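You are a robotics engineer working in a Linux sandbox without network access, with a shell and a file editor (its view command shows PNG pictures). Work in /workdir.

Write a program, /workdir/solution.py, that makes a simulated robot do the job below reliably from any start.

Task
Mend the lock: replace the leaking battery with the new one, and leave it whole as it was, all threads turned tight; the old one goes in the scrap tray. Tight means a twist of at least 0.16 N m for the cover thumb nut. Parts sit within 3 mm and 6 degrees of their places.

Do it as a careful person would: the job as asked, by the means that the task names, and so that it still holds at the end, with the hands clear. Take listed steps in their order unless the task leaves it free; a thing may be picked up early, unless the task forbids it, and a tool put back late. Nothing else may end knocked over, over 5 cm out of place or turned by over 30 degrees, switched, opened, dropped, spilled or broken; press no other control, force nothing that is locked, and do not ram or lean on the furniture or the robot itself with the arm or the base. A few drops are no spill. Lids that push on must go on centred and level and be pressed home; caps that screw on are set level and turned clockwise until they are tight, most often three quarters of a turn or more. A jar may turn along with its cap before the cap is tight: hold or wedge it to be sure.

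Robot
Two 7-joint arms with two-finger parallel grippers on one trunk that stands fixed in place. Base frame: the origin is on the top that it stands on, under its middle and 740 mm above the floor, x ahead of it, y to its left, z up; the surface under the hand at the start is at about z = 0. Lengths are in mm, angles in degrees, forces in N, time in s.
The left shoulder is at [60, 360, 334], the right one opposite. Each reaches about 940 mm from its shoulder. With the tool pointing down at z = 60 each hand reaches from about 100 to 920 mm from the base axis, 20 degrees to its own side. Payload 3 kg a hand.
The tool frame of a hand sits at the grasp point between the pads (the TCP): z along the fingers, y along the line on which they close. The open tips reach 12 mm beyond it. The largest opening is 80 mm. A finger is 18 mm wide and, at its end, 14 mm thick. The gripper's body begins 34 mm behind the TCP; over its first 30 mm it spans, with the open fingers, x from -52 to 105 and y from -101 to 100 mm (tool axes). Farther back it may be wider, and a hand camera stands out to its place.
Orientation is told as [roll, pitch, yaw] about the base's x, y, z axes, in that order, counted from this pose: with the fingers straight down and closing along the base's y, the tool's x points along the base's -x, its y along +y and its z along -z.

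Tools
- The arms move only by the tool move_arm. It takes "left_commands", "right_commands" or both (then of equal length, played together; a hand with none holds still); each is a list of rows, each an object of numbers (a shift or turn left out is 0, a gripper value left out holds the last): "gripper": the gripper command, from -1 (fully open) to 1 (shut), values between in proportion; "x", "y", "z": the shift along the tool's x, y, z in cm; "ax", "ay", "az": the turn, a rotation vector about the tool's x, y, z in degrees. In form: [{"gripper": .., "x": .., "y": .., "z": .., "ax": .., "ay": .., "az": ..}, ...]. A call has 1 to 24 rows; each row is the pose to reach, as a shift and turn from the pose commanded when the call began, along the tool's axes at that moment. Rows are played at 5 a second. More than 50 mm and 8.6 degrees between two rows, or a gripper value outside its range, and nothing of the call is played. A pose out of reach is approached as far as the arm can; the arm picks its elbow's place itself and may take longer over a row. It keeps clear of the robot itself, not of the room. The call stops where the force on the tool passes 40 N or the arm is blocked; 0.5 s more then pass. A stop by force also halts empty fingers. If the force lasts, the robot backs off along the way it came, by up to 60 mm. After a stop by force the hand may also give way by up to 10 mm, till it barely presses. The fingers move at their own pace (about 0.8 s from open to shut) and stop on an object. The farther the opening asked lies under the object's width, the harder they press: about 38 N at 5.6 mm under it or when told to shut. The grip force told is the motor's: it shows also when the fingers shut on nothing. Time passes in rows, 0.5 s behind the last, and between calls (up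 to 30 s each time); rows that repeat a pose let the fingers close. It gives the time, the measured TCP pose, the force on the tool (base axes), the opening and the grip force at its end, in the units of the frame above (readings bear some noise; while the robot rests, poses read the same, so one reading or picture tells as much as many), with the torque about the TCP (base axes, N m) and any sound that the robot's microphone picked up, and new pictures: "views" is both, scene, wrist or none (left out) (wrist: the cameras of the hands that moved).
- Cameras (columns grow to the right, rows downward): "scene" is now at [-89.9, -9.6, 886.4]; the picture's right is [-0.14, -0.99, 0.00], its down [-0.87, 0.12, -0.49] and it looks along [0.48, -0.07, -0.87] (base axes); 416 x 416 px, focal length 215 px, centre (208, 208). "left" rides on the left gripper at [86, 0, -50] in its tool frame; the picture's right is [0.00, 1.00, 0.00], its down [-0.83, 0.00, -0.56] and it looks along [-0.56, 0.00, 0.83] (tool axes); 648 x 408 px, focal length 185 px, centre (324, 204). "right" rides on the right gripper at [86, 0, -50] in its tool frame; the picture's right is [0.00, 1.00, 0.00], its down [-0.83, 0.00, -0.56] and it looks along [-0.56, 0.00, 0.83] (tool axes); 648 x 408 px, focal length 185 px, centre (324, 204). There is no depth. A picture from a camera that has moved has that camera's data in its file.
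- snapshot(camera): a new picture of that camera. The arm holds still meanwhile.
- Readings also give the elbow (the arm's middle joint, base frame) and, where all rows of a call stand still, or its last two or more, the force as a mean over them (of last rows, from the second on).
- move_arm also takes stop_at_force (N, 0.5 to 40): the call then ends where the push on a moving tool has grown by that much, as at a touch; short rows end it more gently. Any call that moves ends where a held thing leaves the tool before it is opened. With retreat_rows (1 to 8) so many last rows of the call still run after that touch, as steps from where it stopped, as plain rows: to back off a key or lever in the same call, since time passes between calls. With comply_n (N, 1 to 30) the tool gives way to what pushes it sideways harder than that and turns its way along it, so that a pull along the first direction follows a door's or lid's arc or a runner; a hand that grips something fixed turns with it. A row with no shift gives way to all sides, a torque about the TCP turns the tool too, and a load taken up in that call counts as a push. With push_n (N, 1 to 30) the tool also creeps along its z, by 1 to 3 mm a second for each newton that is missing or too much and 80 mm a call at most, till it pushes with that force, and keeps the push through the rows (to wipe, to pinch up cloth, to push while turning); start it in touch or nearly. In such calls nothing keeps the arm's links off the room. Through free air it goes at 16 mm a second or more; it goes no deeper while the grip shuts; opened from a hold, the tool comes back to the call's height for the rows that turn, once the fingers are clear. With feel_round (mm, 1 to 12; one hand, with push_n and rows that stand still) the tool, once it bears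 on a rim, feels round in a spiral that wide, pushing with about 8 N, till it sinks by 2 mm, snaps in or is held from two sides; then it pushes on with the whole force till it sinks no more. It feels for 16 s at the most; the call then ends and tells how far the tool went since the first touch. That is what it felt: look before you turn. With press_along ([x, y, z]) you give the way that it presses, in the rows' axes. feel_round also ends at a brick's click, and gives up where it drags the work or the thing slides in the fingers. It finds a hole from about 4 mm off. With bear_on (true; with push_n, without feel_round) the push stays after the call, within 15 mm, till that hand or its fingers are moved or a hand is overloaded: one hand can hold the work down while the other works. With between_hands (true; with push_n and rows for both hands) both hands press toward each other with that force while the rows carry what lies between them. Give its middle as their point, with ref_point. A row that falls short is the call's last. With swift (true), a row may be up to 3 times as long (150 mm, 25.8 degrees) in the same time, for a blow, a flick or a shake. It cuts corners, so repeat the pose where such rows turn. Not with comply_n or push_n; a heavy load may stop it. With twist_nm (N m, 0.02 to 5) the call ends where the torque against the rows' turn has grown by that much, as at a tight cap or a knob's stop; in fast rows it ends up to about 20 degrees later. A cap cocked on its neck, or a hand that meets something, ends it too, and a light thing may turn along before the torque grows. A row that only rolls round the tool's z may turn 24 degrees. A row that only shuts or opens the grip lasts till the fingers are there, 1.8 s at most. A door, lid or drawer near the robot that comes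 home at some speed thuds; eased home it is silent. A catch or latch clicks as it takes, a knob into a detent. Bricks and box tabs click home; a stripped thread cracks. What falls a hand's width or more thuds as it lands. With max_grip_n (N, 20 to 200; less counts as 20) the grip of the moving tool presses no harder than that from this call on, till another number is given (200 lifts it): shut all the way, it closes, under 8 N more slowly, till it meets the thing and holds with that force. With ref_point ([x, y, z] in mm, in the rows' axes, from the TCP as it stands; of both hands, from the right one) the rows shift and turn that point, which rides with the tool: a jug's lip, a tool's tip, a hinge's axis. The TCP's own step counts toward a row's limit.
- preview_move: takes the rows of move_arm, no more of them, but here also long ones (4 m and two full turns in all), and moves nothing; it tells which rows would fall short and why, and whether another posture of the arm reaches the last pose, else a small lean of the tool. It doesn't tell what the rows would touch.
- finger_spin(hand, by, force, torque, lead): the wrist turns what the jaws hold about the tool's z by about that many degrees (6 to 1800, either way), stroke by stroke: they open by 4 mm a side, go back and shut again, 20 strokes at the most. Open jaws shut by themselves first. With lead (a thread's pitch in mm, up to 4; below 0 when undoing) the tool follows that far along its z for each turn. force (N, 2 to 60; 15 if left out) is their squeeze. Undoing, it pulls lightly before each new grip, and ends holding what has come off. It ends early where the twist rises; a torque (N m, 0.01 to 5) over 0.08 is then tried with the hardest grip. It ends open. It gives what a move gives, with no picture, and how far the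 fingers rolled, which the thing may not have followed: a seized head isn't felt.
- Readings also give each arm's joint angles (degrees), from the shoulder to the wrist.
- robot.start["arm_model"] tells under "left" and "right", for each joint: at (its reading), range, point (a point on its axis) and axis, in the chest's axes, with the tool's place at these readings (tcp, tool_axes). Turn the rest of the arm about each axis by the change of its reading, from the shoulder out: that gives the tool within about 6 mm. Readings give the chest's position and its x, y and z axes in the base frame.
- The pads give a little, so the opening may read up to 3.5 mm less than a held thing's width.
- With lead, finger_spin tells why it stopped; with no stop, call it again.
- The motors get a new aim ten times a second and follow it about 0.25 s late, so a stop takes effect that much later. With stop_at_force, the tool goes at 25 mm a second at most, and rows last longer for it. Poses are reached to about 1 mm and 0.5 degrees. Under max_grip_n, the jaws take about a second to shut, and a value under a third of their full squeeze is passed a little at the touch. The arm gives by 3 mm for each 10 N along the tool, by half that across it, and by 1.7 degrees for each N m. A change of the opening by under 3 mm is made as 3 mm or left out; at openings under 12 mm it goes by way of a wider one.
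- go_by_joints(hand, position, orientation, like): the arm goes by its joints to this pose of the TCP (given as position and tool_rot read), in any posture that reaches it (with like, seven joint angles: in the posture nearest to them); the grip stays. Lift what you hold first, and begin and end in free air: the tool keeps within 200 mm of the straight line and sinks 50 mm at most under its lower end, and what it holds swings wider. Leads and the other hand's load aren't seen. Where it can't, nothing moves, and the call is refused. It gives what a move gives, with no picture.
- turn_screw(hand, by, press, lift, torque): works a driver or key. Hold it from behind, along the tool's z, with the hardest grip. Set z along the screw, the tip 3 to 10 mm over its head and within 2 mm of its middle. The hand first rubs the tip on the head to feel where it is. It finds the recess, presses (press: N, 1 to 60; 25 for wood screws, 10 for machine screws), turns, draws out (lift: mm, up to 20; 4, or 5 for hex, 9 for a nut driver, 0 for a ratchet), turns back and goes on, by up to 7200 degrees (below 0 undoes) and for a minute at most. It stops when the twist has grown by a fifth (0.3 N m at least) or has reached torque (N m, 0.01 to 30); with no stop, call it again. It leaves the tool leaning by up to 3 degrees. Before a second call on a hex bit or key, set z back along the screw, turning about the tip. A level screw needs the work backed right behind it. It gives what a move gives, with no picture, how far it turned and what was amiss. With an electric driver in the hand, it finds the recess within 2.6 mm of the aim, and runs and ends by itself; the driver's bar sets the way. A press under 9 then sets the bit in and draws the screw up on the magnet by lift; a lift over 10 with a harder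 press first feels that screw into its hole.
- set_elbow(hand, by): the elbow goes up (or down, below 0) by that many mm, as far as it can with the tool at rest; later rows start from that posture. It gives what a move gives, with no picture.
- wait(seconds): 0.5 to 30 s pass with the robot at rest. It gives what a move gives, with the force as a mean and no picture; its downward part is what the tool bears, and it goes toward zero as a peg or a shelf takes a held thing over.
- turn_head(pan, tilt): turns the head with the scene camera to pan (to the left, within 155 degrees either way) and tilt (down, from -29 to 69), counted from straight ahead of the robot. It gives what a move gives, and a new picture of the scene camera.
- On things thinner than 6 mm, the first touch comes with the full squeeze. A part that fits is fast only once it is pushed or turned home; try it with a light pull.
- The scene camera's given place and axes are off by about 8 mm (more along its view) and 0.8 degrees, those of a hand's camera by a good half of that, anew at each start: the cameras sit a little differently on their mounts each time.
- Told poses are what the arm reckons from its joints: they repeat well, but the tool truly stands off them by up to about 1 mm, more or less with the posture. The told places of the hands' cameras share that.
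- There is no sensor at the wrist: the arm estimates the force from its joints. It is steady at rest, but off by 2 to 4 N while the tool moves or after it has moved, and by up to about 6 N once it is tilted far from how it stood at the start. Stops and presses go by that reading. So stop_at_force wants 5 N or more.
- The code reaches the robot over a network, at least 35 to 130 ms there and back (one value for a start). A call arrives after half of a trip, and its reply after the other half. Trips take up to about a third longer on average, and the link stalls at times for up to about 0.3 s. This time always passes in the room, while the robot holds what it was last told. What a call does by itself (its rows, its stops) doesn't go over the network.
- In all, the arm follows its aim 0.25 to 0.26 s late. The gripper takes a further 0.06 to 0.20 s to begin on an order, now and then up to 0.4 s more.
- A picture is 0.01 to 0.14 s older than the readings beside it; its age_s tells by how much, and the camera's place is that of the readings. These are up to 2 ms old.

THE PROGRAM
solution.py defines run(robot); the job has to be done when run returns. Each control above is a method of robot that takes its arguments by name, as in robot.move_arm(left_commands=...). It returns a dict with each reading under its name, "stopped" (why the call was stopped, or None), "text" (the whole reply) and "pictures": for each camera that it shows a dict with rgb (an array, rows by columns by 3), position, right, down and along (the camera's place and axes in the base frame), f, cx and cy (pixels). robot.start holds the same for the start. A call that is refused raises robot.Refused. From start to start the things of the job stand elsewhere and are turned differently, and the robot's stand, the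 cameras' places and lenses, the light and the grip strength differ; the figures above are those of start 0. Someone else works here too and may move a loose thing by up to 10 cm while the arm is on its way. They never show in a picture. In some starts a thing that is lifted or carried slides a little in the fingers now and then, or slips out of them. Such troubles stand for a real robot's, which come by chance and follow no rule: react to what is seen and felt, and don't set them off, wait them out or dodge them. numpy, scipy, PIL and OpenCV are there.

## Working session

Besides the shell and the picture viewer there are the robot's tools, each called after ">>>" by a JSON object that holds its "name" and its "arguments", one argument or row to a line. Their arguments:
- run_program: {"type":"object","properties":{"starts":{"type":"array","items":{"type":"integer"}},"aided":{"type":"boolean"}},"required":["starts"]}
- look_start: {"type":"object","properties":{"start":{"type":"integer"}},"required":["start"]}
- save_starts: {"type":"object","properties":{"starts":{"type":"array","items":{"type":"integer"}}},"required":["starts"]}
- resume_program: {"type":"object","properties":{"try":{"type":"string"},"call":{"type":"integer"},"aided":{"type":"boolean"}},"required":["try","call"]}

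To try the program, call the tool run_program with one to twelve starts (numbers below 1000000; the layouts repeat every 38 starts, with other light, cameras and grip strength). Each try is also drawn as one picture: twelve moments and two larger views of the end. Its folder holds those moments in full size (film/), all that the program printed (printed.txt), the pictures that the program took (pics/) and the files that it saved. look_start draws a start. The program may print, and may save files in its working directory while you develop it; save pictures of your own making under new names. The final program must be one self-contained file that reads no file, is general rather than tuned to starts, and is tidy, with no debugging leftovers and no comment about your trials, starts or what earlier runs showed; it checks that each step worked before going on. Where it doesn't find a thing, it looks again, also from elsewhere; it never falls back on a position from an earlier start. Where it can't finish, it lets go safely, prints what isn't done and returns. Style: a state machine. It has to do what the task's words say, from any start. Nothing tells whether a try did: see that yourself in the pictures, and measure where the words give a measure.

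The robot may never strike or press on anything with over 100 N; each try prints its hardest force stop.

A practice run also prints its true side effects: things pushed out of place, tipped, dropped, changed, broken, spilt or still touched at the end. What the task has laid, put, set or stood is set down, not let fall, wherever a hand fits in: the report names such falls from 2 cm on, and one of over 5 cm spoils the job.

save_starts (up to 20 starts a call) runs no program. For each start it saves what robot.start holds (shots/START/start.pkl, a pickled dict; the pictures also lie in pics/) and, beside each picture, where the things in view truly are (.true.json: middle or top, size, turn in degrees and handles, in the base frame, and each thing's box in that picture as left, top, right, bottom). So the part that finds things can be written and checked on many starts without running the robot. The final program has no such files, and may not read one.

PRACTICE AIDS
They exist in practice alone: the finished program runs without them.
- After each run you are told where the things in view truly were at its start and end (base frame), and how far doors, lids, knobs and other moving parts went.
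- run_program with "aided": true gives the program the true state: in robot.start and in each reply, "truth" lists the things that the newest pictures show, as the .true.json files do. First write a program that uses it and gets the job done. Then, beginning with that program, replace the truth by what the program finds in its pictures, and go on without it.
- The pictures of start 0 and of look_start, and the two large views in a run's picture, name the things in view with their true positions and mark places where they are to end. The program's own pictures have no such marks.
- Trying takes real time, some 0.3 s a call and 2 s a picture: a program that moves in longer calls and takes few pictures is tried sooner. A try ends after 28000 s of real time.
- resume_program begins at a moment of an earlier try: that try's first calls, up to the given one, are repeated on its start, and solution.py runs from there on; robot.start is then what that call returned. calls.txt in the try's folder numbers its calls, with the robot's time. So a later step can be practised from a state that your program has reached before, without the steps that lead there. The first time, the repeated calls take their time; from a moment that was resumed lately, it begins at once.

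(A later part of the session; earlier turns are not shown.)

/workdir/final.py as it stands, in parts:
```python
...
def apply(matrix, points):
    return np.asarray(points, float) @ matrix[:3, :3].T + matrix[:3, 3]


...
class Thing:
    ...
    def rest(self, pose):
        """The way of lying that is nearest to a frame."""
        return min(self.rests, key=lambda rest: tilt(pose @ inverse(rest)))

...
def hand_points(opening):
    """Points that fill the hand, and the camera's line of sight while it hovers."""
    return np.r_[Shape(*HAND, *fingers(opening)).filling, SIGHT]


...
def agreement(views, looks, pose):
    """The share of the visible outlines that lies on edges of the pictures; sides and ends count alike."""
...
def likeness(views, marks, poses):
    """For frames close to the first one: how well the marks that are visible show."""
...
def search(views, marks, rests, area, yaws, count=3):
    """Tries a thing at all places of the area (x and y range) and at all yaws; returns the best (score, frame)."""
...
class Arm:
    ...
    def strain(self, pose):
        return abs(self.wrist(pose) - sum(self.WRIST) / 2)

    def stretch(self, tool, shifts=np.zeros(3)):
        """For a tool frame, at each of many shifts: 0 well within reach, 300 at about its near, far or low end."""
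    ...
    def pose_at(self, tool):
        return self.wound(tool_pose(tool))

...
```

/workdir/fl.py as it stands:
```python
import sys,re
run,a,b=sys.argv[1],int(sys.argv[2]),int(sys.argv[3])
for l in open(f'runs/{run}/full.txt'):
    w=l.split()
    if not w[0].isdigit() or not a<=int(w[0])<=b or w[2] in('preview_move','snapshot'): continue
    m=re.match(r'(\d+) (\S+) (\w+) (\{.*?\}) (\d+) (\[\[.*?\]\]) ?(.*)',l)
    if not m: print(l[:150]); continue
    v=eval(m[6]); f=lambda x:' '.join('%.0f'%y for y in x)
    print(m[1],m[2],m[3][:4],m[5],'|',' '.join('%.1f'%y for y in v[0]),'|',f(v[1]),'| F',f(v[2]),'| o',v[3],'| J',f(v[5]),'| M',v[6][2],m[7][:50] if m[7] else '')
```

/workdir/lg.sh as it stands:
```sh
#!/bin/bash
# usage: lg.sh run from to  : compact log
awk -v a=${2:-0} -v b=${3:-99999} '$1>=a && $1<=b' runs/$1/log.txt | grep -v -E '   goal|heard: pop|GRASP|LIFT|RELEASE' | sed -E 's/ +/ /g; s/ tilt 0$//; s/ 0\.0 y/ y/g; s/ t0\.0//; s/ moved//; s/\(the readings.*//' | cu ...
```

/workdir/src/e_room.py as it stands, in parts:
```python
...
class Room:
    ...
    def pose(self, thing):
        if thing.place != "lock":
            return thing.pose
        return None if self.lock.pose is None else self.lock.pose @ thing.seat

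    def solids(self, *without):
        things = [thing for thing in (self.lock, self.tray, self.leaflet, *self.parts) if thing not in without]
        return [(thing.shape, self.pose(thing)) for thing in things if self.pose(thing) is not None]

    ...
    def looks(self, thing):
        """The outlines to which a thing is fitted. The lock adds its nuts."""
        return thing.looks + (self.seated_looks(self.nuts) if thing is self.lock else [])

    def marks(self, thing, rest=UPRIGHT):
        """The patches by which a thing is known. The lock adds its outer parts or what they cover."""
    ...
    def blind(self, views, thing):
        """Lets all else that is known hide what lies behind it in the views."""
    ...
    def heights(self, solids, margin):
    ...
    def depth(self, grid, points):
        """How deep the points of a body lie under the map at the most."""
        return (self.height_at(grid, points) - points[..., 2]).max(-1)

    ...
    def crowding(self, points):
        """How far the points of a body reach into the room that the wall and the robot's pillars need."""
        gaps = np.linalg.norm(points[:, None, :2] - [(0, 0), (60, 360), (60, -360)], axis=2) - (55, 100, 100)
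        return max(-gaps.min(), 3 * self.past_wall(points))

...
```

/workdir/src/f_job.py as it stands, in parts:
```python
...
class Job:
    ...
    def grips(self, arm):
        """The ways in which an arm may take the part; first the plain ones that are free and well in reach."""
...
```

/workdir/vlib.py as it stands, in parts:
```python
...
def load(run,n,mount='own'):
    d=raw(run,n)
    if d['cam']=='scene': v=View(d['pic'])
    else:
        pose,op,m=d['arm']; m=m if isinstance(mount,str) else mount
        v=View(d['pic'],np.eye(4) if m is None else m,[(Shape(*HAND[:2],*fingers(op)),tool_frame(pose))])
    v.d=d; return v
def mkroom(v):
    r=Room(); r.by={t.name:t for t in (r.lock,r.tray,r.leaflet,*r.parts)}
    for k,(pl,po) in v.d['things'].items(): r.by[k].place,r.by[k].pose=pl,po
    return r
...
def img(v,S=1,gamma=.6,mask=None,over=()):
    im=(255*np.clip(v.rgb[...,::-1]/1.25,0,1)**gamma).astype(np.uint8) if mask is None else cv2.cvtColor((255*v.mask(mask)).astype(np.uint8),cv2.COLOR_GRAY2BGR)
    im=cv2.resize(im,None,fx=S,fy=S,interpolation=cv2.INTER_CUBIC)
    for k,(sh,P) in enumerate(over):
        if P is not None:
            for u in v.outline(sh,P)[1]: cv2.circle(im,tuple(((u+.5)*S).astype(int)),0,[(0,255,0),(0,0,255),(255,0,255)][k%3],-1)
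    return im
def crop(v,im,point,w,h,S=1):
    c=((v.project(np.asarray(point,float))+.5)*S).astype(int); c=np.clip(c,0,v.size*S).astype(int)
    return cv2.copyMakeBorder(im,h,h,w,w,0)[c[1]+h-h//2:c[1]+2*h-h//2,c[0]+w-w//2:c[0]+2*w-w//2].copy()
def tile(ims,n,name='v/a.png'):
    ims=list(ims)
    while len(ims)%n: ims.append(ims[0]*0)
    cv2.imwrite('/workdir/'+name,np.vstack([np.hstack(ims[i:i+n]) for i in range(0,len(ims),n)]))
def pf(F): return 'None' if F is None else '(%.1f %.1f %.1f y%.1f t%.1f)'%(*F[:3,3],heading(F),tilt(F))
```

>>> {"name": "run_program", "arguments": {
  "starts": [86,90,91,92,93,94,95,96,97,98,99,101],
  "aided": true
}}

```text
start 86: the program ran to its end; ended at 964 s after 561 calls; force stops 0; side effects: none; picture: runs/036_start86/film.png
truly, at the start (base frame, mm): door lock middle [257.0, -106.0, 48.0], turned -126.0 degrees; new battery middle [234.0, -412.0, 17.0], turned 6.0 degrees; lock cover middle [257.0, -106.0, 55.0], turned -126.0 degrees; cover thumb nut middle [326.0, -13.0, 80.0], turned -126.0 degrees; cover thumb nut middle [188.0, -200.0, 80.0], turned -126.0 degrees; thumb turn middle [215.0, -163.0, 85.0], turned -126.0 degrees; door lever middle [283.0, -158.0, 95.0], turned -126.0 degrees; lock scrap top [320.0, 186.0, 4.0], turned -58.0 degrees; leaflet middle [536.0, -6.0, 133.0], turned -93.0 degrees; scrap tray middle [320.0, 186.0, 15.0], turned -58.0 degrees; parts board middle [263.0, -416.0, 4.0], turned -112.0 degrees
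truly, at the end (base frame, mm): door lock middle [257.0, -105.0, 48.0], turned -126.0 degrees; lock cover middle [257.0, -106.0, 55.0], turned -126.0 degrees; cover thumb nut middle [325.0, -11.0, 80.0], turned 159.0 degrees; cover thumb nut middle [189.0, -199.0, 80.0], turned 130.0 degrees; thumb turn middle [216.0, -161.0, 85.0], turned -126.0 degrees; door lever middle [284.0, -156.0, 95.0], turned -126.0 degrees; leaking battery middle [319.0, 187.0, 13.0], turned -58.0 degrees; lock scrap top [320.0, 186.0, 4.0], turned -58.0 degrees
LIFT (cover): it slipped out of the fingers
The lock is whole with its new battery, and the old one lies in the scrap tray.
t 964.1 calls 561 pics 81

start 90: the program ran to its end; ended at 820 s after 503 calls; force stops 1, the hardest at 40 N; side effects: none; picture: runs/036_start90/film.png
truly, at the start (base frame, mm): door lock middle [285.0, 8.0, 48.0], turned -107.0 degrees; new battery middle [296.0, -342.0, 14.0], turned -134.0 degrees; lock cover middle [285.0, 8.0, 55.0], turned -107.0 degrees; cover thumb nut middle [319.0, 119.0, 80.0], turned -107.0 degrees; door lever middle [327.0, -32.0, 95.0], turned -107.0 degrees; lock scrap top [255.0, 303.0, 4.0], turned -100.0 degrees; leaflet middle [547.0, -6.0, 133.0], turned -93.0 degrees; scrap tray middle [255.0, 303.0, 15.0], turned -100.0 degrees
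truly, at the end (base frame, mm): door lock middle [285.0, 8.0, 48.0], turned -107.0 degrees; lock cover middle [284.0, 8.0, 55.0], turned -107.0 degrees; cover thumb nut middle [319.0, 119.0, 80.0], turned -165.0 degrees; cover thumb nut middle [251.0, -103.0, 80.0], turned -176.0 degrees; thumb turn middle [264.0, -59.0, 85.0], turned -107.0 degrees; door lever middle [327.0, -31.0, 95.0], turned -107.0 degrees; leaking battery middle [256.0, 301.0, 13.0], turned 95.0 degrees; lock scrap top [255.0, 303.0, 4.0], turned -100.0 degrees
The lock is whole with its new battery, and the old one lies in the scrap tray.
t 820.1 calls 503 pics 73

start 91: the program ran to its end; ended at 1312 s after 808 calls; force stops 12, the hardest at 40 N; side effects: none; picture: runs/036_start91/film.png
truly, at the start (base frame, mm): door lock middle [211.0, -94.0, 48.0], turned -89.0 degrees; new battery middle [241.0, -368.0, 14.0], turned 86.0 degrees; lock cover middle [211.0, -94.0, 55.0], turned -89.0 degrees; door lever middle [263.0, -119.0, 95.0], turned -89.0 degrees; lock scrap top [322.0, 203.0, 4.0], turned -90.0 degrees; leaflet middle [570.0, 11.0, 133.0], turned -73.0 degrees; scrap tray middle [322.0, 203.0, 15.0], turned -90.0 degrees; parts board middle [273.0, -434.0, 4.0], turned -115.0 degrees
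truly, at the end (base frame, mm): door lock middle [205.0, -75.0, 48.0], turned -87.0 degrees; lock cover middle [206.0, -76.0, 55.0], turned -87.0 degrees; cover thumb nut middle [199.0, 41.0, 80.0], turned 136.0 degrees; cover thumb nut middle [212.0, -191.0, 80.0], turned -166.0 degrees; thumb turn middle [209.0, -145.0, 85.0], turned -86.0 degrees; door lever middle [259.0, -98.0, 95.0], turned -87.0 degrees; leaking battery middle [322.0, 203.0, 13.0], turned -90.0 degrees; lock scrap top [322.0, 203.0, 4.0], turned -90.0 degrees
UNSCREW (near nut): the turning stopped: stopped in row 1 (left hand): the force on the tool passed its limit at 40 N (the readings are from after the stop); the commanded pose is now the measured one
SEAT (thumb turn): it slipped out of the fingers
LIFT (thumb turn): it is not between the fingers as it should be
LIFT (lever): it is not between the fingers as it should be
LIFT (lever): it is not between the fingers as it should be
The lock is whole with its new battery, and the old one lies in the scrap tray.
t 1312.0 calls 808 pics 128

start 92: the program ran to its end; ended at 981 s after 586 calls; force stops 1, the hardest at 40 N; side effects: none; picture: runs/036_start92/film.png
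truly, at the start (base frame, mm): door lock middle [140.0, -92.0, 48.0], turned -99.0 degrees; new battery middle [241.0, -405.0, 17.0], turned 39.0 degrees; lock cover middle [140.0, -92.0, 55.0], turned -99.0 degrees; door lever middle [187.0, -126.0, 95.0], turned -99.0 degrees; lock scrap top [334.0, 83.0, 4.0], turned -103.0 degrees; leaflet middle [590.0, -210.0, 133.0], turned -97.0 degrees; scrap tray middle [334.0, 83.0, 15.0], turned -103.0 degrees; parts board middle [275.0, -422.0, 4.0], turned -98.0 degrees
truly, at the end (base frame, mm): door lock middle [138.0, -92.0, 48.0], turned -99.0 degrees; lock cover middle [137.0, -93.0, 55.0], turned -99.0 degrees; cover thumb nut middle [156.0, 22.0, 80.0], turned -76.0 degrees; cover thumb nut middle [121.0, -207.0, 80.0], turned 157.0 degrees; thumb turn middle [128.0, -161.0, 85.0], turned -98.0 degrees; door lever middle [185.0, -126.0, 95.0], turned -99.0 degrees; leaking battery middle [333.0, 84.0, 13.0], turned -102.0 degrees; lock scrap top [334.0, 83.0, 4.0], turned -103.0 degrees; leaflet middle [590.0, -210.0, 133.0], turned -97.0 degrees
LAY (near nut): it slipped out of the fingers
The lock is whole with its new battery, and the old one lies in the scrap tray.
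t 980.9 calls 586 pics 82

start 93: the program ran to its end; ended at 848 s after 508 calls; force stops 0; side effects: none; picture: runs/036_start93/film.png
truly, at the start (base frame, mm): door lock middle [206.0, -102.0, 48.0], turned -57.0 degrees; new battery middle [315.0, -344.0, 16.0], turned -67.0 degrees; lock cover middle [206.0, -102.0, 55.0], turned -57.0 degrees; thumb turn middle [243.0, -161.0, 85.0], turned -57.0 degrees; door lever middle [263.0, -96.0, 95.0], turned -57.0 degrees; lock scrap top [297.0, 187.0, 4.0], turned -96.0 degrees; leaflet middle [566.0, -46.0, 133.0], turned -93.0 degrees; parts board middle [263.0, -359.0, 4.0], turned -97.0 degrees; scrap tray middle [297.0, 187.0, 15.0], turned -96.0 degrees
truly, at the end (base frame, mm): door lock middle [205.0, -102.0, 48.0], turned -57.0 degrees; lock cover middle [205.0, -102.0, 55.0], turned -57.0 degrees; cover thumb nut middle [142.0, -5.0, 80.0], turned -90.0 degrees; cover thumb nut middle [268.0, -199.0, 80.0], turned -133.0 degrees; thumb turn middle [243.0, -161.0, 85.0], turned -57.0 degrees; door lever middle [262.0, -96.0, 95.0], turned -57.0 degrees; leaking battery middle [296.0, 187.0, 13.0], turned -97.0 degrees; lock scrap top [297.0, 187.0, 4.0], turned -96.0 degrees
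The lock is whole with its new battery, and the old one lies in the scrap tray.
t 847.7 calls 508 pics 73

start 94: the program ran to its end; ended at 871 s after 519 calls; force stops 0; side effects: none; picture: runs/036_start94/film.png
truly, at the start (base frame, mm): door lock middle [378.0, -133.0, 48.0], turned -82.0 degrees; new battery middle [242.0, -459.0, 17.0], turned 151.0 degrees; lock cover middle [378.0, -133.0, 55.0], turned -82.0 degrees; cover thumb nut middle [362.0, -18.0, 80.0], turned -82.0 degrees; cover thumb nut middle [394.0, -248.0, 80.0], turned -82.0 degrees; thumb turn middle [388.0, -202.0, 85.0], turned -82.0 degrees; door lever middle [433.0, -151.0, 95.0], turned -82.0 degrees; lock scrap top [273.0, 151.0, 4.0], turned -58.0 degrees; leaflet middle [627.0, -103.0, 133.0], turned -90.0 degrees; parts board middle [244.0, -393.0, 4.0], turned -94.0 degrees; scrap tray middle [273.0, 151.0, 15.0], turned -58.0 degrees
truly, at the end (base frame, mm): door lock middle [376.0, -130.0, 48.0], turned -82.0 degrees; lock cover middle [375.0, -129.0, 55.0], turned -82.0 degrees; cover thumb nut middle [359.0, -15.0, 80.0], turned -114.0 degrees; cover thumb nut middle [393.0, -244.0, 80.0], turned 177.0 degrees; thumb turn middle [386.0, -199.0, 85.0], turned -82.0 degrees; door lever middle [431.0, -148.0, 95.0], turned -82.0 degrees; leaking battery middle [273.0, 151.0, 13.0], turned -58.0 degrees; lock scrap top [273.0, 151.0, 4.0], turned -58.0 degrees
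The lock is whole with its new battery, and the old one lies in the scrap tray.
t 870.7 calls 519 pics 78

start 95: the program ran to its end; ended at 910 s after 549 calls; force stops 2, the hardest at 40 N; side effects: none; picture: runs/036_start95/film.png
truly, at the start (base frame, mm): door lock middle [205.0, -121.0, 48.0], turned -100.0 degrees; new battery middle [277.0, -413.0, 17.0], turned 47.0 degrees; lock cover middle [205.0, -121.0, 55.0], turned -100.0 degrees; door lever middle [252.0, -155.0, 95.0], turned -100.0 degrees; lock scrap top [305.0, 173.0, 4.0], turned -78.0 degrees; leaflet middle [542.0, -230.0, 133.0], turned -85.0 degrees; parts board middle [254.0, -401.0, 4.0], turned -103.0 degrees; scrap tray middle [305.0, 173.0, 15.0], turned -78.0 degrees
truly, at the end (base frame, mm): door lock middle [203.0, -119.0, 48.0], turned -100.0 degrees; lock cover middle [203.0, -120.0, 55.0], turned -101.0 degrees; cover thumb nut middle [224.0, -5.0, 80.0], turned 139.0 degrees; cover thumb nut middle [182.0, -233.0, 80.0], turned -23.0 degrees; thumb turn middle [191.0, -188.0, 85.0], turned -100.0 degrees; door lever middle [249.0, -154.0, 95.0], turned -100.0 degrees; leaking battery middle [306.0, 173.0, 13.0], turned -78.0 degrees; lock scrap top [305.0, 173.0, 4.0], turned -78.0 degrees; leaflet middle [542.0, -230.0, 133.0], turned -85.0 degrees
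The lock is whole with its new battery, and the old one lies in the scrap tray.
t 909.7 calls 549 pics 73

start 96: the program ran to its end; ended at 1228 s after 831 calls; force stops 0; side effects: none; picture: runs/036_start96/film.png
truly, at the start (base frame, mm): door lock middle [388.0, -123.0, 48.0], turned -103.0 degrees; new battery middle [274.0, -380.0, 17.0], turned -74.0 degrees; lock cover middle [388.0, -123.0, 55.0], turned -103.0 degrees; door lever middle [432.0, -160.0, 95.0], turned -103.0 degrees; lock scrap top [265.0, 146.0, 4.0], turned -71.0 degrees; leaflet middle [618.0, -84.0, 133.0], turned -91.0 degrees; parts board middle [270.0, -411.0, 4.0], turned -110.0 degrees
truly, at the end (base frame, mm): door lock middle [388.0, -123.0, 48.0], turned -103.0 degrees; lock cover middle [389.0, -124.0, 55.0], turned -103.0 degrees; cover thumb nut middle [414.0, -10.0, 80.0], turned 155.0 degrees; cover thumb nut middle [556.0, 273.0, 12.0], turned -65.0 degrees; thumb turn middle [169.0, 45.0, 11.0], turned -103.0 degrees; door lever middle [565.0, 397.0, 21.0], turned -43.0 degrees; leaking battery middle [266.0, 146.0, 13.0], turned -71.0 degrees; lock scrap top [265.0, 146.0, 4.0], turned -71.0 degrees
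SEAT (far nut): it slipped out of the fingers
The job is not done. The old battery is in the scrap tray, the new one is in the lock. Not fitted or not fast: lever, thumb turn, far nut.
t 1227.3 calls 831 pics 143

start 97: the program ran to its end; ended at 943 s after 574 calls; force stops 0; side effects: none; picture: runs/036_start97/film.png
truly, at the start (base frame, mm): door lock middle [266.0, -117.0, 48.0], turned -112.0 degrees; new battery middle [312.0, -358.0, 17.0], turned -180.0 degrees; lock cover middle [266.0, -117.0, 55.0], turned -112.0 degrees; cover thumb nut middle [222.0, -224.0, 80.0], turned -112.0 degrees; door lever middle [304.0, -161.0, 95.0], turned -112.0 degrees; lock scrap top [229.0, 170.0, 4.0], turned -62.0 degrees; leaflet middle [518.0, -76.0, 133.0], turned -92.0 degrees; parts board middle [283.0, -413.0, 4.0], turned -104.0 degrees
truly, at the end (base frame, mm): door lock middle [266.0, -116.0, 48.0], turned -112.0 degrees; lock cover middle [265.0, -116.0, 55.0], turned -113.0 degrees; cover thumb nut middle [310.0, -8.0, 80.0], turned -7.0 degrees; cover thumb nut middle [221.0, -223.0, 80.0], turned 170.0 degrees; thumb turn middle [239.0, -180.0, 85.0], turned -112.0 degrees; door lever middle [303.0, -160.0, 95.0], turned -113.0 degrees; leaking battery middle [229.0, 170.0, 13.0], turned -62.0 degrees; lock scrap top [229.0, 170.0, 4.0], turned -62.0 degrees
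LIFT (near nut): it is not between the fingers as it should be
The lock is whole with its new battery, and the old one lies in the scrap tray.
t 942.5 calls 574 pics 85

start 98: the program ran to its end; ended at 950 s after 603 calls; force stops 0; side effects: none; picture: runs/036_start98/film.png
truly, at the start (base frame, mm): door lock middle [258.0, -2.0, 48.0], turned -112.0 degrees; new battery middle [230.0, -317.0, 13.0], turned 71.0 degrees; lock cover middle [258.0, -2.0, 55.0], turned -112.0 degrees; cover thumb nut middle [302.0, 106.0, 80.0], turned -112.0 degrees; cover thumb nut middle [214.0, -109.0, 80.0], turned -112.0 degrees; thumb turn middle [232.0, -67.0, 85.0], turned -112.0 degrees; door lever middle [296.0, -45.0, 95.0], turned -112.0 degrees; lock scrap top [256.0, 293.0, 4.0], turned -68.0 degrees; leaflet middle [543.0, 40.0, 133.0], turned -88.0 degrees; scrap tray middle [256.0, 293.0, 15.0], turned -68.0 degrees
truly, at the end (base frame, mm): door lock middle [259.0, -2.0, 48.0], turned -112.0 degrees; lock cover middle [260.0, -2.0, 55.0], turned -112.0 degrees; cover thumb nut middle [301.0, 106.0, 80.0], turned -179.0 degrees; cover thumb nut middle [216.0, -110.0, 80.0], turned 143.0 degrees; thumb turn middle [233.0, -67.0, 85.0], turned -111.0 degrees; door lever middle [298.0, -45.0, 95.0], turned -111.0 degrees; leaking battery middle [257.0, 290.0, 13.0], turned 111.0 degrees; lock scrap top [256.0, 293.0, 4.0], turned -68.0 degrees
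SEAT (far nut): it slipped out of the fingers
LAY (thumb turn): it slipped out of the fingers
The lock is whole with its new battery, and the old one lies in the scrap tray.
t 949.7 calls 603 pics 91

start 99: the program ran to its end; ended at 948 s after 565 calls; force stops 0; side effects: none; picture: runs/036_start99/film.png
truly, at the start (base frame, mm): door lock middle [255.0, -131.0, 48.0], turned -97.0 degrees; new battery middle [325.0, -346.0, 15.0], turned -145.0 degrees; lock cover middle [255.0, -131.0, 55.0], turned -97.0 degrees; door lever middle [303.0, -163.0, 95.0], turned -97.0 degrees; lock scrap top [273.0, 134.0, 4.0], turned -109.0 degrees; leaflet middle [563.0, -46.0, 133.0], turned -77.0 degrees; parts board middle [288.0, -395.0, 4.0], turned -63.0 degrees; scrap tray middle [273.0, 134.0, 15.0], turned -109.0 degrees
truly, at the end (base frame, mm): door lock middle [255.0, -131.0, 48.0], turned -97.0 degrees; lock cover middle [255.0, -131.0, 55.0], turned -97.0 degrees; cover thumb nut middle [269.0, -15.0, 80.0], turned -178.0 degrees; cover thumb nut middle [241.0, -246.0, 80.0], turned -170.0 degrees; thumb turn middle [247.0, -200.0, 85.0], turned -97.0 degrees; door lever middle [304.0, -163.0, 95.0], turned -97.0 degrees; leaking battery middle [273.0, 134.0, 13.0], turned 72.0 degrees; lock scrap top [273.0, 134.0, 4.0], turned -109.0 degrees
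REACH (new battery): the new battery is not where it should be
The lock is whole with its new battery, and the old one lies in the scrap tray.
t 947.9 calls 565 pics 82

start 101: the program ran to its end; ended at 960 s after 579 calls; force stops 0; side effects: none; picture: runs/036_start101/film.png
truly, at the start (base frame, mm): door lock middle [198.0, -105.0, 48.0], turned -114.0 degrees; new battery middle [298.0, -386.0, 17.0], turned 90.0 degrees; lock cover middle [198.0, -105.0, 55.0], turned -114.0 degrees; door lever middle [235.0, -150.0, 95.0], turned -114.0 degrees; lock scrap top [348.0, 188.0, 4.0], turned -73.0 degrees; leaflet middle [580.0, -85.0, 133.0], turned -83.0 degrees; scrap tray middle [348.0, 188.0, 15.0], turned -73.0 degrees; parts board middle [313.0, -414.0, 4.0], turned -83.0 degrees
truly, at the end (base frame, mm): door lock middle [197.0, -105.0, 48.0], turned -114.0 degrees; lock cover middle [197.0, -105.0, 55.0], turned -114.0 degrees; cover thumb nut middle [245.0, 1.0, 80.0], turned 168.0 degrees; cover thumb nut middle [150.0, -211.0, 80.0], turned 140.0 degrees; thumb turn middle [169.0, -169.0, 85.0], turned -114.0 degrees; door lever middle [234.0, -150.0, 95.0], turned -114.0 degrees; leaking battery middle [348.0, 189.0, 13.0], turned -74.0 degrees; lock scrap top [348.0, 188.0, 4.0], turned -73.0 degrees
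LAY (thumb turn): it slipped out of the fingers
The lock is whole with its new battery, and the old one lies in the scrap tray.
t 959.9 calls 579 pics 82
```

```bash
cd /workdir; t=$(grep 'TROUBLE' runs/036_start96/log.txt | head -1 | awk '{print $1}'); W=135 ./lg.sh 036_start96 $(python3 -c "print($t-3)") | grep -v -E 'lock \(|settle lock|FIND|RECOVER|REACH' | awk 'NR<=50' 
```

```text
 689.3 #442 SEAT far nut l
 691.4 #445 ! move_arm stopped in row 6 (left hand): the held thing left the tool; the commanded pose is now the measured one
 691.4 #445 TROUBLE it slipped out of the fingers
 724.5 #472 recog p74 3 far nut (565.3 278.5 11.3 y64.2 t87.8) 0.97 8.5s
 742.7 #483 recog p77 3 far nut (565.6 278.1 12.1 y122.9 t91.4) 0.97 3.6s
 742.7 #483 settle far nut loose t90 ERR -0.4 11.2 17.1 y0.5 tilt 90
 742.7 #483 NO GRIP
 750.7 #486 ! set_elbow left hand out of reach, approached as far as the arm can: row 1
 754.5 #488 NO GRIP
 770.5 #503 recog p80 3 far nut (565.3 278.4 12.4 y119.9 t91.1) 0.96 4.3s
 770.5 #503 settle far nut loose t90 ERR -1.0 11.0 17.1 y0.9 tilt 90
 770.5 #503 NO GRIP
 783.9 #514 recog p83 3 far nut (565.4 278.2 12.3 y156.5 t91.2) 0.96 3.9s
 783.9 #514 settle far nut loose t90 ERR -0.5 10.9 17.1 y1.5 tilt 90
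 783.9 #514 NO GRIP
 797.0 #525 recog p86 3 far nut (565.5 278.3 12.0 y123.8 t91.5) 0.94 5.0s
 797.0 #525 settle far nut loose t90 ERR -0.5 11.1 17.1 y1.8 tilt 90
 813.0 #530 NO GRIP
 829.0 #545 recog p89 3 far nut (565.4 278.5 12.4 y127.0 t91.5) 0.94 2.7s
 829.0 #545 settle far nut loose t90 ERR -1.5 11.2 17.1 y1.1 tilt 90
 829.0 #545 NO GRIP
 844.5 #560 recog p92 3 far nut (565.6 278.1 12.6 y-95.8 t91.5) 0.94 2.9s
 844.5 #560 settle far nut loose t90 ERR -1.1 11.2 17.1 y0.9 tilt 90
 854.7 #564 NO GRIP
 870.6 #579 recog p95 3 far nut (565.7 278.3 12.4 y124.4 t91.9) 0.96 2.9s
 870.6 #579 settle far nut loose t90 ERR -1.1 11.4 17.1 y1.2 tilt 90
 870.6 #579 NO GRIP
 882.7 #590 recog p98 3 far nut (565.8 278.1 11.8 y119.5 t90.6) 0.97 2.8s
 882.7 #590 settle far nut loose t90 ERR -0.4 11.2 17.1 y1.1 tilt 90
 892.8 #594 NO GRIP
 908.7 #609 recog p101 3 far nut (565.5 278.3 12.5 y123.9 t91.5) 0.95 3.0s
 908.7 #609 settle far nut loose t90 ERR -0.6 11.2 17.1 y1.2 tilt 90
 908.7 #609 NO GRIP
 921.0 #620 recog p104 3 far nut (565.6 278.1 12.0 y126.7 t91.6) 0.97 4.3s
 921.0 #620 settle far nut loose t90 ERR -0.8 11.2 17.1 y1.2 tilt 90
 932.5 #624 NO GRIP
 948.4 #639 recog p107 3 far nut (565.5 278.3 12.5 y-115.5 t92.8) 0.92 4.9s
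 948.4 #639 settle far nut loose t90 ERR -1.3 11.5 17.1 y2.1 tilt 90
 948.4 #639 NO GRIP
 962.2 #650 recog p110 3 far nut (565.6 278.3 12.5 y-112.0 t92.5) 0.92 4.1s
 962.2 #650 settle far nut loose t90 ERR -1.2 11.5 17.1 y1.7 tilt 90
 973.6 #654 NO GRIP
 989.5 #669 recog p113 3 far nut (565.6 278.0 12.5 y-144.2 t91.4) 0.99 4.0s
 989.5 #669 settle far nut loose t90 ERR -0.5 11.1 17.1 y0.4 tilt 90
1004.5 #674 NO GRIP
1020.4 #689 recog p116 3 far nut (565.6 278.1 12.0 y118.4 t90.1) 0.98 4.4s
1020.4 #689 settle far nut loose t90 ERR -0.2 10.9 17.1 y0.9 tilt 90
1020.4 #689 NO GRIP
1035.0 #701 recog p119 3 far nut (565.4 278.4 12.2 y122.6 t91.3) 0.95 3.5s
1035.0 #701 settle far nut loose t90 ERR -1.4 11.1 17.1 y2.0 tilt 90
```

```bash
cd /workdir && grep -n -E 'near nut|passed its' runs/036_start91/log.txt | sed -E 's/ +/ /g' | cut -c1-110 | head -32
```

```text
67: 273.3 #178 REACH near nut l
69: 276.2 #182 refit p30 near nut 0.91 moved (-0.5 0.2 0.0 y-0.0 t0.0) ERR 0.6 -0.4 -0.0 y0.3 tilt 0
70: 276.2 #182 GRASP near nut l
71: 281.3 #185 UNSCREW near nut l
73: 293.2 #191 ! move_arm stopped in row 1 (left hand): the force on the tool passed its limit at 40 N (the re
74: 294.9 #192 ! move_arm stopped in row 1 (left hand): the force on the tool passed its limit at 40 N (the re
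75: 295.9 #193 ! move_arm stopped in row 1 (left hand): the force on the tool passed its limit at 40 N (the re
76: 297.1 #194 ! move_arm stopped in row 1 (left hand): the force on the tool passed its limit at 40 N (the re
77: 297.6 #195 ! move_arm stopped in row 1 (left hand): the force on the tool passed its limit at 40 N (the re
78: 298.7 #196 ! move_arm stopped in row 1 (left hand): the force on the tool passed its limit at 40 N (the re
79: 300.3 #197 ! move_arm stopped in row 1 (left hand): the force on the tool passed its limit at 40 N (the re
80: 301.4 #198 ! move_arm stopped in row 1 (left hand): the force on the tool passed its limit at 40 N (the re
81: 302.6 #199 ! move_arm stopped in row 1 (left hand): the force on the tool passed its limit at 40 N (the re
82: 302.6 #199 TROUBLE the turning stopped: stopped in row 1 (left hand): the force on the tool passed its lim
83: 302.6 #199 RECOVER near nut l
84: 303.1 #200 ! wait stopped (left hand): the force on the tool passed its limit at 40 N (the readings are fr
88: 327.1 #217 REACH near nut l
90: 336.6 #221 refit p34 near nut 1.00 moved (0.4 -0.4 0.0 y-0.0 t0.0) ERR 0.8 0.0 -1.0 y3.1 tilt 0
91: 336.6 #221 GRASP near nut l
92: 341.7 #224 UNSCREW near nut l
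94: 406.2 #240 LIFT near nut l
96: 407.4 #242 LAY near nut l
100: 421.1 #251 RELEASE near nut l
101: 423.7 #254 refit p37 near nut 1.00 moved (1.7 -0.4 0.0 y-0.0 t0.0) ERR 0.3 -0.5 0.0 y5.3 tilt 0
199: 646.6 #413 REACH near nut l
200: 651.0 #417 refit p67 near nut 1.00 moved (0.2 -0.0 0.0 y-0.0 t0.0) ERR 0.4 -0.4 0.0 y5.3 tilt 0
201: 651.0 #417 GRASP near nut l
202: 656.0 #420 LIFT near nut l
204: 657.2 #422 SEAT near nut l
208: 666.0 #429 ! move_arm stopped in row 3 (left hand): the force on the tool passed its limit at 40 N (the r
210: 666.0 #429 FASTEN near nut l
212: 741.3 #468 RELEASE near nut l
```

```bash
cd /workdir && python3 fl.py 036_start91 181 203 | cut -c1-150; python3 fl.py 036_start91 224 232 | cut -c1-150; python3 fl.py 036_start91 425 436 | cut -c1-150; cat > q22.py <<'E'
from vlib import *
class Fake: start=pickle.load(open('shots/0/start.pkl','rb'))
v=load('036_start96',80); r=mkroom(v); j=Job(Fake); j.room=r; j.part=r.by['far nut']; j.target='lock'; j.part.place='loose'
print({k:(t.place,pf(t.pose)) for k,t in r.by.items()})
p=j.part; 
for g in j.grips(j.arms[0]):
    tool=p.pose@g.tool; hand=apply(tool,hand_points(round(g.opening))); grid=r.heights(r.solids(p),5); a=j.arms[0]
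    print('%.0f'%g.cost,np.round(a.pose_at(tool)),'depth %.0f crowd %.0f stretch %.0f strain %.0f'%(r.depth(grid,hand),r.crowding(hand),a.stretch(tool),a.strain(a.pose_at(tool))))
E
python3 q22.py
```

```text
181 276.2 move 10 | 206.5 21.3 157.0 | 0 0 -89 | F 2 3 -1 | o 34.9 | J 19 -16 53 161 25 32 -40 | M -0.13 
183 277.8 move 3 | 208.1 21.2 122.4 | 0 0 -89 | F 1 2 -1 | o 34.9 | J 11 -7 59 161 14 23 -32 | M -0.02 
184 280.3 move 10 | 207.9 21.1 86.7 | 0 0 -89 | F 2 1 0 | o 34.9 | J 9 7 52 161 -21 16 -7 | M 0.04 
185 281.3 move 1 | 208.1 21.2 86.4 | 0 0 -89 | F 2 1 0 | o 24.2 | J 9 7 52 161 -21 16 -7 | M 0.04 
188 282.1 move 1 | 208.1 21.2 86.4 | 0 0 -89 | F 2 1 0 | o 24.2 | J 9 7 52 161 -21 16 -7 | M 0.02 
189 286.3 move 17 | 208.4 20.5 87.6 | -0 0 136 | F 2 2 2 | o 31.0 | J -17 21 72 157 -53 26 -120 | M 0.09 
190 292.0 move 23 | 208.6 21.0 88.0 | -0 0 136 | F 1 1 0 | o 30.9 | J -17 20 72 157 -52 25 -121 | M -0.05 
191 293.2 move 23 | 207.7 23.1 88.7 | -0 -0 137 | F 4 -2 -9 | o 24.2 | J -18 20 73 158 -51 25 -121 | M -0.05 stopped in row 1 (left hand): the force o
192 294.9 move 1 | 207.8 24.7 89.1 | -0 0 137 | F 3 2 -5 | o 24.0 | J -19 20 74 158 -52 25 -121 | M -0.11 stopped in row 1 (left hand): the force on t
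193 295.9 move 23 | 208.5 25.6 88.5 | 0 0 137 | F -2 -0 -6 | o 24.2 | J -19 20 74 158 -52 24 -120 | M -0.11 stopped in row 1 (left hand): the force on
194 297.1 move 1 | 208.5 26.6 89.4 | -0 0 137 | F 0 2 -4 | o 24.0 | J -20 20 74 158 -53 24 -120 | M -0.14 stopped in row 1 (left hand): the force on t
195 297.6 move 23 | 209.0 27.0 89.1 | -0 1 137 | F -0 1 -6 | o 24.0 | J -20 20 74 158 -53 24 -120 | M -0.03 stopped in row 1 (left hand): the force on
196 298.7 move 1 | 210.3 28.2 88.5 | -0 1 137 | F 4 1 -8 | o 24.0 | J -20 20 74 159 -54 24 -119 | M -0.02 stopped in row 1 (left hand): the force on t
197 300.3 move 23 | 210.9 29.4 88.5 | -0 1 137 | F 1 2 -7 | o 24.0 | J -20 19 74 159 -55 24 -119 | M -0.06 stopped in row 1 (left hand): the force on 
198 301.4 move 1 | 212.1 29.3 88.3 | -0 2 137 | F 1 -1 -4 | o 22.6 | J -20 19 73 159 -56 23 -118 | M 0.02 stopped in row 1 (left hand): the force on t
199 302.6 move 23 | 211.9 29.9 88.7 | 0 2 137 | F 1 -2 -7 | o 22.2 | J -21 19 74 159 -56 23 -118 | M -0.04 stopped in row 1 (left hand): the force on 
200 303.1 wait 0 | 215.3 26.1 89.6 | 0 3 137 | F 9 -5 4 | o 0.0 | J -20 19 73 158 -57 22 -117 | M -0.05 stopped (left hand): the force on the tool pas
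201 304.8 move 1 | 215.4 25.8 89.6 | 0 3 137 | F 2 2 1 | o 36.0 | J -20 19 73 158 -57 22 -117 | M -0.04 
202 306.3 move 5 | 210.3 31.5 159.0 | 0 2 137 | F 1 2 -1 | o 36.0 | J -52 31 108 161 -51 39 -122 | M -0.07 
203 307.8 move 4 | 209.9 32.1 218.5 | 0 2 137 | F 2 2 1 | o 36.0 | J -59 41 120 159 -47 53 -123 | M -0.11 
224 341.7 move 1 | 198.9 39.7 88.1 | -0 -0 -132 | F -1 1 2 | o 24.0 | J 8 2 56 165 -7 14 -60 | M -0.03 
227 342.6 move 1 | 198.9 39.7 88.1 | 0 -0 -132 | F 1 -2 1 | o 24.0 | J 8 2 56 165 -7 14 -60 | M 0.02 
228 347.2 move 19 | 198.5 40.0 88.4 | 0 -0 136 | F 1 2 0 | o 31.0 | J -7 4 70 165 -13 15 -149 | M -0.03 
229 352.8 move 23 | 199.1 39.6 88.8 | 0 -0 136 | F 2 1 2 | o 30.9 | J -4 3 67 165 -11 15 -150 | M 0.06 
230 358.4 move 23 | 198.5 39.5 89.5 | 0 -0 136 | F 2 -1 0 | o 30.9 | J -0 2 65 165 -8 15 -152 | M -0.01 
231 363.9 move 23 | 199.1 39.7 90.0 | 0 -0 136 | F 1 1 0 | o 30.9 | J 11 1 54 165 -4 14 -155 | M 0.01 
232 369.6 move 23 | 198.7 40.0 90.5 | 0 -0 136 | F 2 1 -2 | o 30.9 | J 17 1 49 165 -1 15 -157 | M -0.06 
425 661.9 move 20 | 198.7 38.8 112.5 | 0 -0 -131 | F 3 2 -0 | o 23.8 | J 73 -4 -7 165 -2 19 -64 | M -0.13 
427 663.1 move 1 | 198.7 39.4 111.9 | 0 -0 -132 | F 3 2 0 | o 23.8 | J 73 -4 -7 165 -2 19 -64 | M -0.13 
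428 664.8 move 7 | 198.3 39.6 99.0 | 0 -0 -132 | F 1 3 1 | o 23.8 | J 74 -1 -7 165 -0 16 -65 | M -0.04 stopped in row 6 (left hand): the force on the 
429 666.0 move 3 | 198.0 40.1 92.9 | 0 -0 -132 | F 2 3 -0 | o 23.8 | J 74 -0 -7 165 0 15 -65 | M -0.06 stopped in row 3 (left hand): the force on the 
430 666.7 move 1 | 198.0 40.1 92.9 | 0 -0 -132 | F 2 3 -0 | o 23.8 | J 74 -0 -7 165 0 15 -65 | M -0.07 
433 667.6 move 1 | 198.0 40.1 92.9 | 0 -0 -132 | F 2 3 -0 | o 23.8 | J 74 -0 -7 165 0 15 -65 | M -0.06 
434 671.7 move 17 | 198.4 40.1 92.7 | -0 -0 2 | F 2 -0 -1 | o 30.7 | J 65 0 1 165 -1 14 69 | M -0.07 
435 677.5 move 23 | 198.1 40.1 92.1 | -0 -0 2 | F 2 2 0 | o 31.0 | J 56 0 10 165 -1 14 69 | M -0.01 
436 683.2 move 23 | 198.3 39.9 91.0 | 0 0 2 | F 3 0 -0 | o 31.0 | J 50 0 16 165 -0 14 69 | M -0.13 
{'lock': ('table', '(388.6 -122.9 0.0 y-102.3 t0.0)'), 'scrap tray': ('table', '(266.3 145.3 0.0 y109.4 t0.0)'), 'leaflet': ('astray', '(600.0 -79.7 -0.0 y-88.0 t0.0)'), 'lever': ('table', '(529.9 358.1 0.0 y-42.2 t0.0)'), 'thumb turn': ('table', '(168.8 45.2 0.0 y-102.9 t0.0)'), 'far nut': ('loose', '(566.0 278.1 12.1 y25.5 t90.0)'), 'near nut': ('lock', '(414.9 -10.0 73.0 y-102.3 t0.0)'), 'cover': ('lock', '(389.4 -125.1 37.0 y-102.5 t0.0)'), 'clamp': ('lock', '(394.5 -102.6 58.0 y-102.2 t0.0)'), 'old battery': ('tray', '(267.5 145.3 4.0 y-70.9 t0.2)'), 'new battery': ('lock', '(400.3 -76.5 41.0 y-102.5 t0.0)')}
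791 [558. 274.  16.   0.   0.  25.] depth 144 crowd 0 stretch 0 strain 80
793 [ 558.  274.   16.    0.    0. -155.] depth 144 crowd 0 stretch 0 strain 100
800 [552. 271.  16.   0. -32.  25.] depth 146 crowd 0 stretch 281 strain 80
```

```bash
cd /workdir && python3 - <<'E'
import glob,re
for f in sorted(glob.glob('runs/03[0-6]*/log.txt')):
    st=None; out=[]
    for l in open(f):
        m=re.match(r'\s*(\S+) #(\d+) ([A-Z_]+) (.*)',l)
        if m: st=m[3]+' '+m[4].strip()
        m=re.search(r'#(\d+)\s+! \w+ .*?stopped in row (\d+).*(passed its limit|blocked)',l)
        if m: out.append(f'{st} #{m[1]} r{m[2]}')
    if out: print(f[5:-8],'; '.join(out[:6]),len(out))
E
t=$(grep 'LIFT (thumb\|not between' runs/036_start91/log.txt | head -1 | awk '{print $1}'); grep -B4 'not between' runs/036_start91/log.txt runs/036_start97/log.txt -h | sed -E 's/ +/ /g' | cut -c1-130
```

```text
030_start25 SEAT near nut l #372 r7 1
030_start27 SEAT near nut l #338 r7; FASTEN near nut l #349 r10; FASTEN near nut l #351 r3; FASTEN near nut l #353 r4; FASTEN near nut l #417 r12; FASTEN near nut l #419 r4 7
030_start28 LAY clamp l #243 r14 1
030_start35 SEAT near nut l #338 r3 1
031_start33 LAY cover l #227 r15 1
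031_start50 GRASP thumb turn l #566 r3; REACH thumb turn l #590 r1; REACH thumb turn l #612 r20; REACH thumb turn l #634 r18; REACH thumb turn l #658 r9; REACH thumb turn l #682 r9 8
032_start55 SEAT near nut l #350 r7 1
032_start64 SEAT cover l #368 r10 1
035_start100 FASTEN near nut l #363 r1 1
036_start90 SEAT near nut l #350 r3 1
036_start91 UNSCREW near nut l #191 r1; UNSCREW near nut l #192 r1; UNSCREW near nut l #193 r1; UNSCREW near nut l #194 r1; UNSCREW near nut l #195 r1; UNSCREW near nut l #196 r1 11
036_start92 LAY far nut l #191 r14 1
036_start95 LAY cover l #245 r15; SEAT cover l #353 r3 2
 901.2 #574 refit p83 thumb turn 0.89 moved (-0.1 -1.0 0.4 y0.2 t0.1) ERR 4.9 3.4 -2.0 y-0.7 tilt 90
 901.2 #574 GRASP thumb turn l
 906.4 #577 LIFT thumb turn l
 906.4 #578 held p84 0.29 d -0.0 4.9 a0.0 op 21.3 ERR -4.8 -0.6 -3.7 y-86.8 tilt 90
 906.4 #578 TROUBLE it is not between the fingers as it should be
--
1055.7 #676 refit p102 lever 0.93 moved (0.2 0.7 0.0 y0.0 t0.0) ERR 0.4 -0.2 0.0 y0.1 tilt 0
1055.7 #676 GRASP lever l
1060.7 #679 LIFT lever l
1060.7 #680 held p103 0.33 d 0.0 0.7 a0.5 op 22.7 ERR -0.1 0.4 0.2 y-0.2 tilt 0
1060.7 #680 TROUBLE it is not between the fingers as it should be
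--
1133.6 #715 refit p110 lever 0.93 moved (-0.3 0.5 0.0 y-0.2 t0.0) ERR 1.1 -0.2 0.0 y0.2 tilt 0
1133.6 #715 GRASP lever l
1138.6 #718 LIFT lever l
1138.6 #719 held p111 0.37 d -0.0 0.5 a0.3 op 22.7 ERR 0.6 -0.3 0.0 y0.3 tilt 0
1138.6 #719 TROUBLE it is not between the fingers as it should be
--
 592.7 #362 refit p62 near nut 1.00 moved (0.1 0.1 0.0 y0.0 t0.0) ERR 0.7 0.8 0.0 y-5.6 tilt 0
 592.7 #362 GRASP near nut l
 598.0 #365 LIFT near nut l
 598.0 #366 held p63 0.00 d 0.0 0.0 a-0.0 op 23.9 ERR 1.1 1.0 0.0 y-5.5 tilt 0
 598.0 #366 TROUBLE it is not between the fingers as it should be
```

```bash
cd /workdir && cat > q21.py <<'E'
from vlib import *
ims=[]
for run,n,name in (('036_start97',63,'near nut'),('036_start91',103,'lever'),('036_start91',84,'thumb turn')):
    v=load(run,n); r=mkroom(v); t=r.by[name]; P=r.pose(t); r.blind([v],t)
    print(name,agreement([v],r.looks(t),P),likeness([v],r.marks(t,t.rest(P)),P[None]))
    ims.append(crop(v,img(v,2,over=[(t.shape,P)]),apply(P,[0,0,10]),440,300,2)); ims.append(crop(v,img(v,2,mask=t.looks[0][1]),apply(P,[0,0,10]),440,300,2))
tile(ims[::2]+ims[1::2],3)
E
python3 q21.py
```

```text
near nut 0.8443713418650368 [-0.15099343]
lever 0.04073629130779535 [0.28187283]
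thumb turn 0.08470907670955787 [0.88]
```

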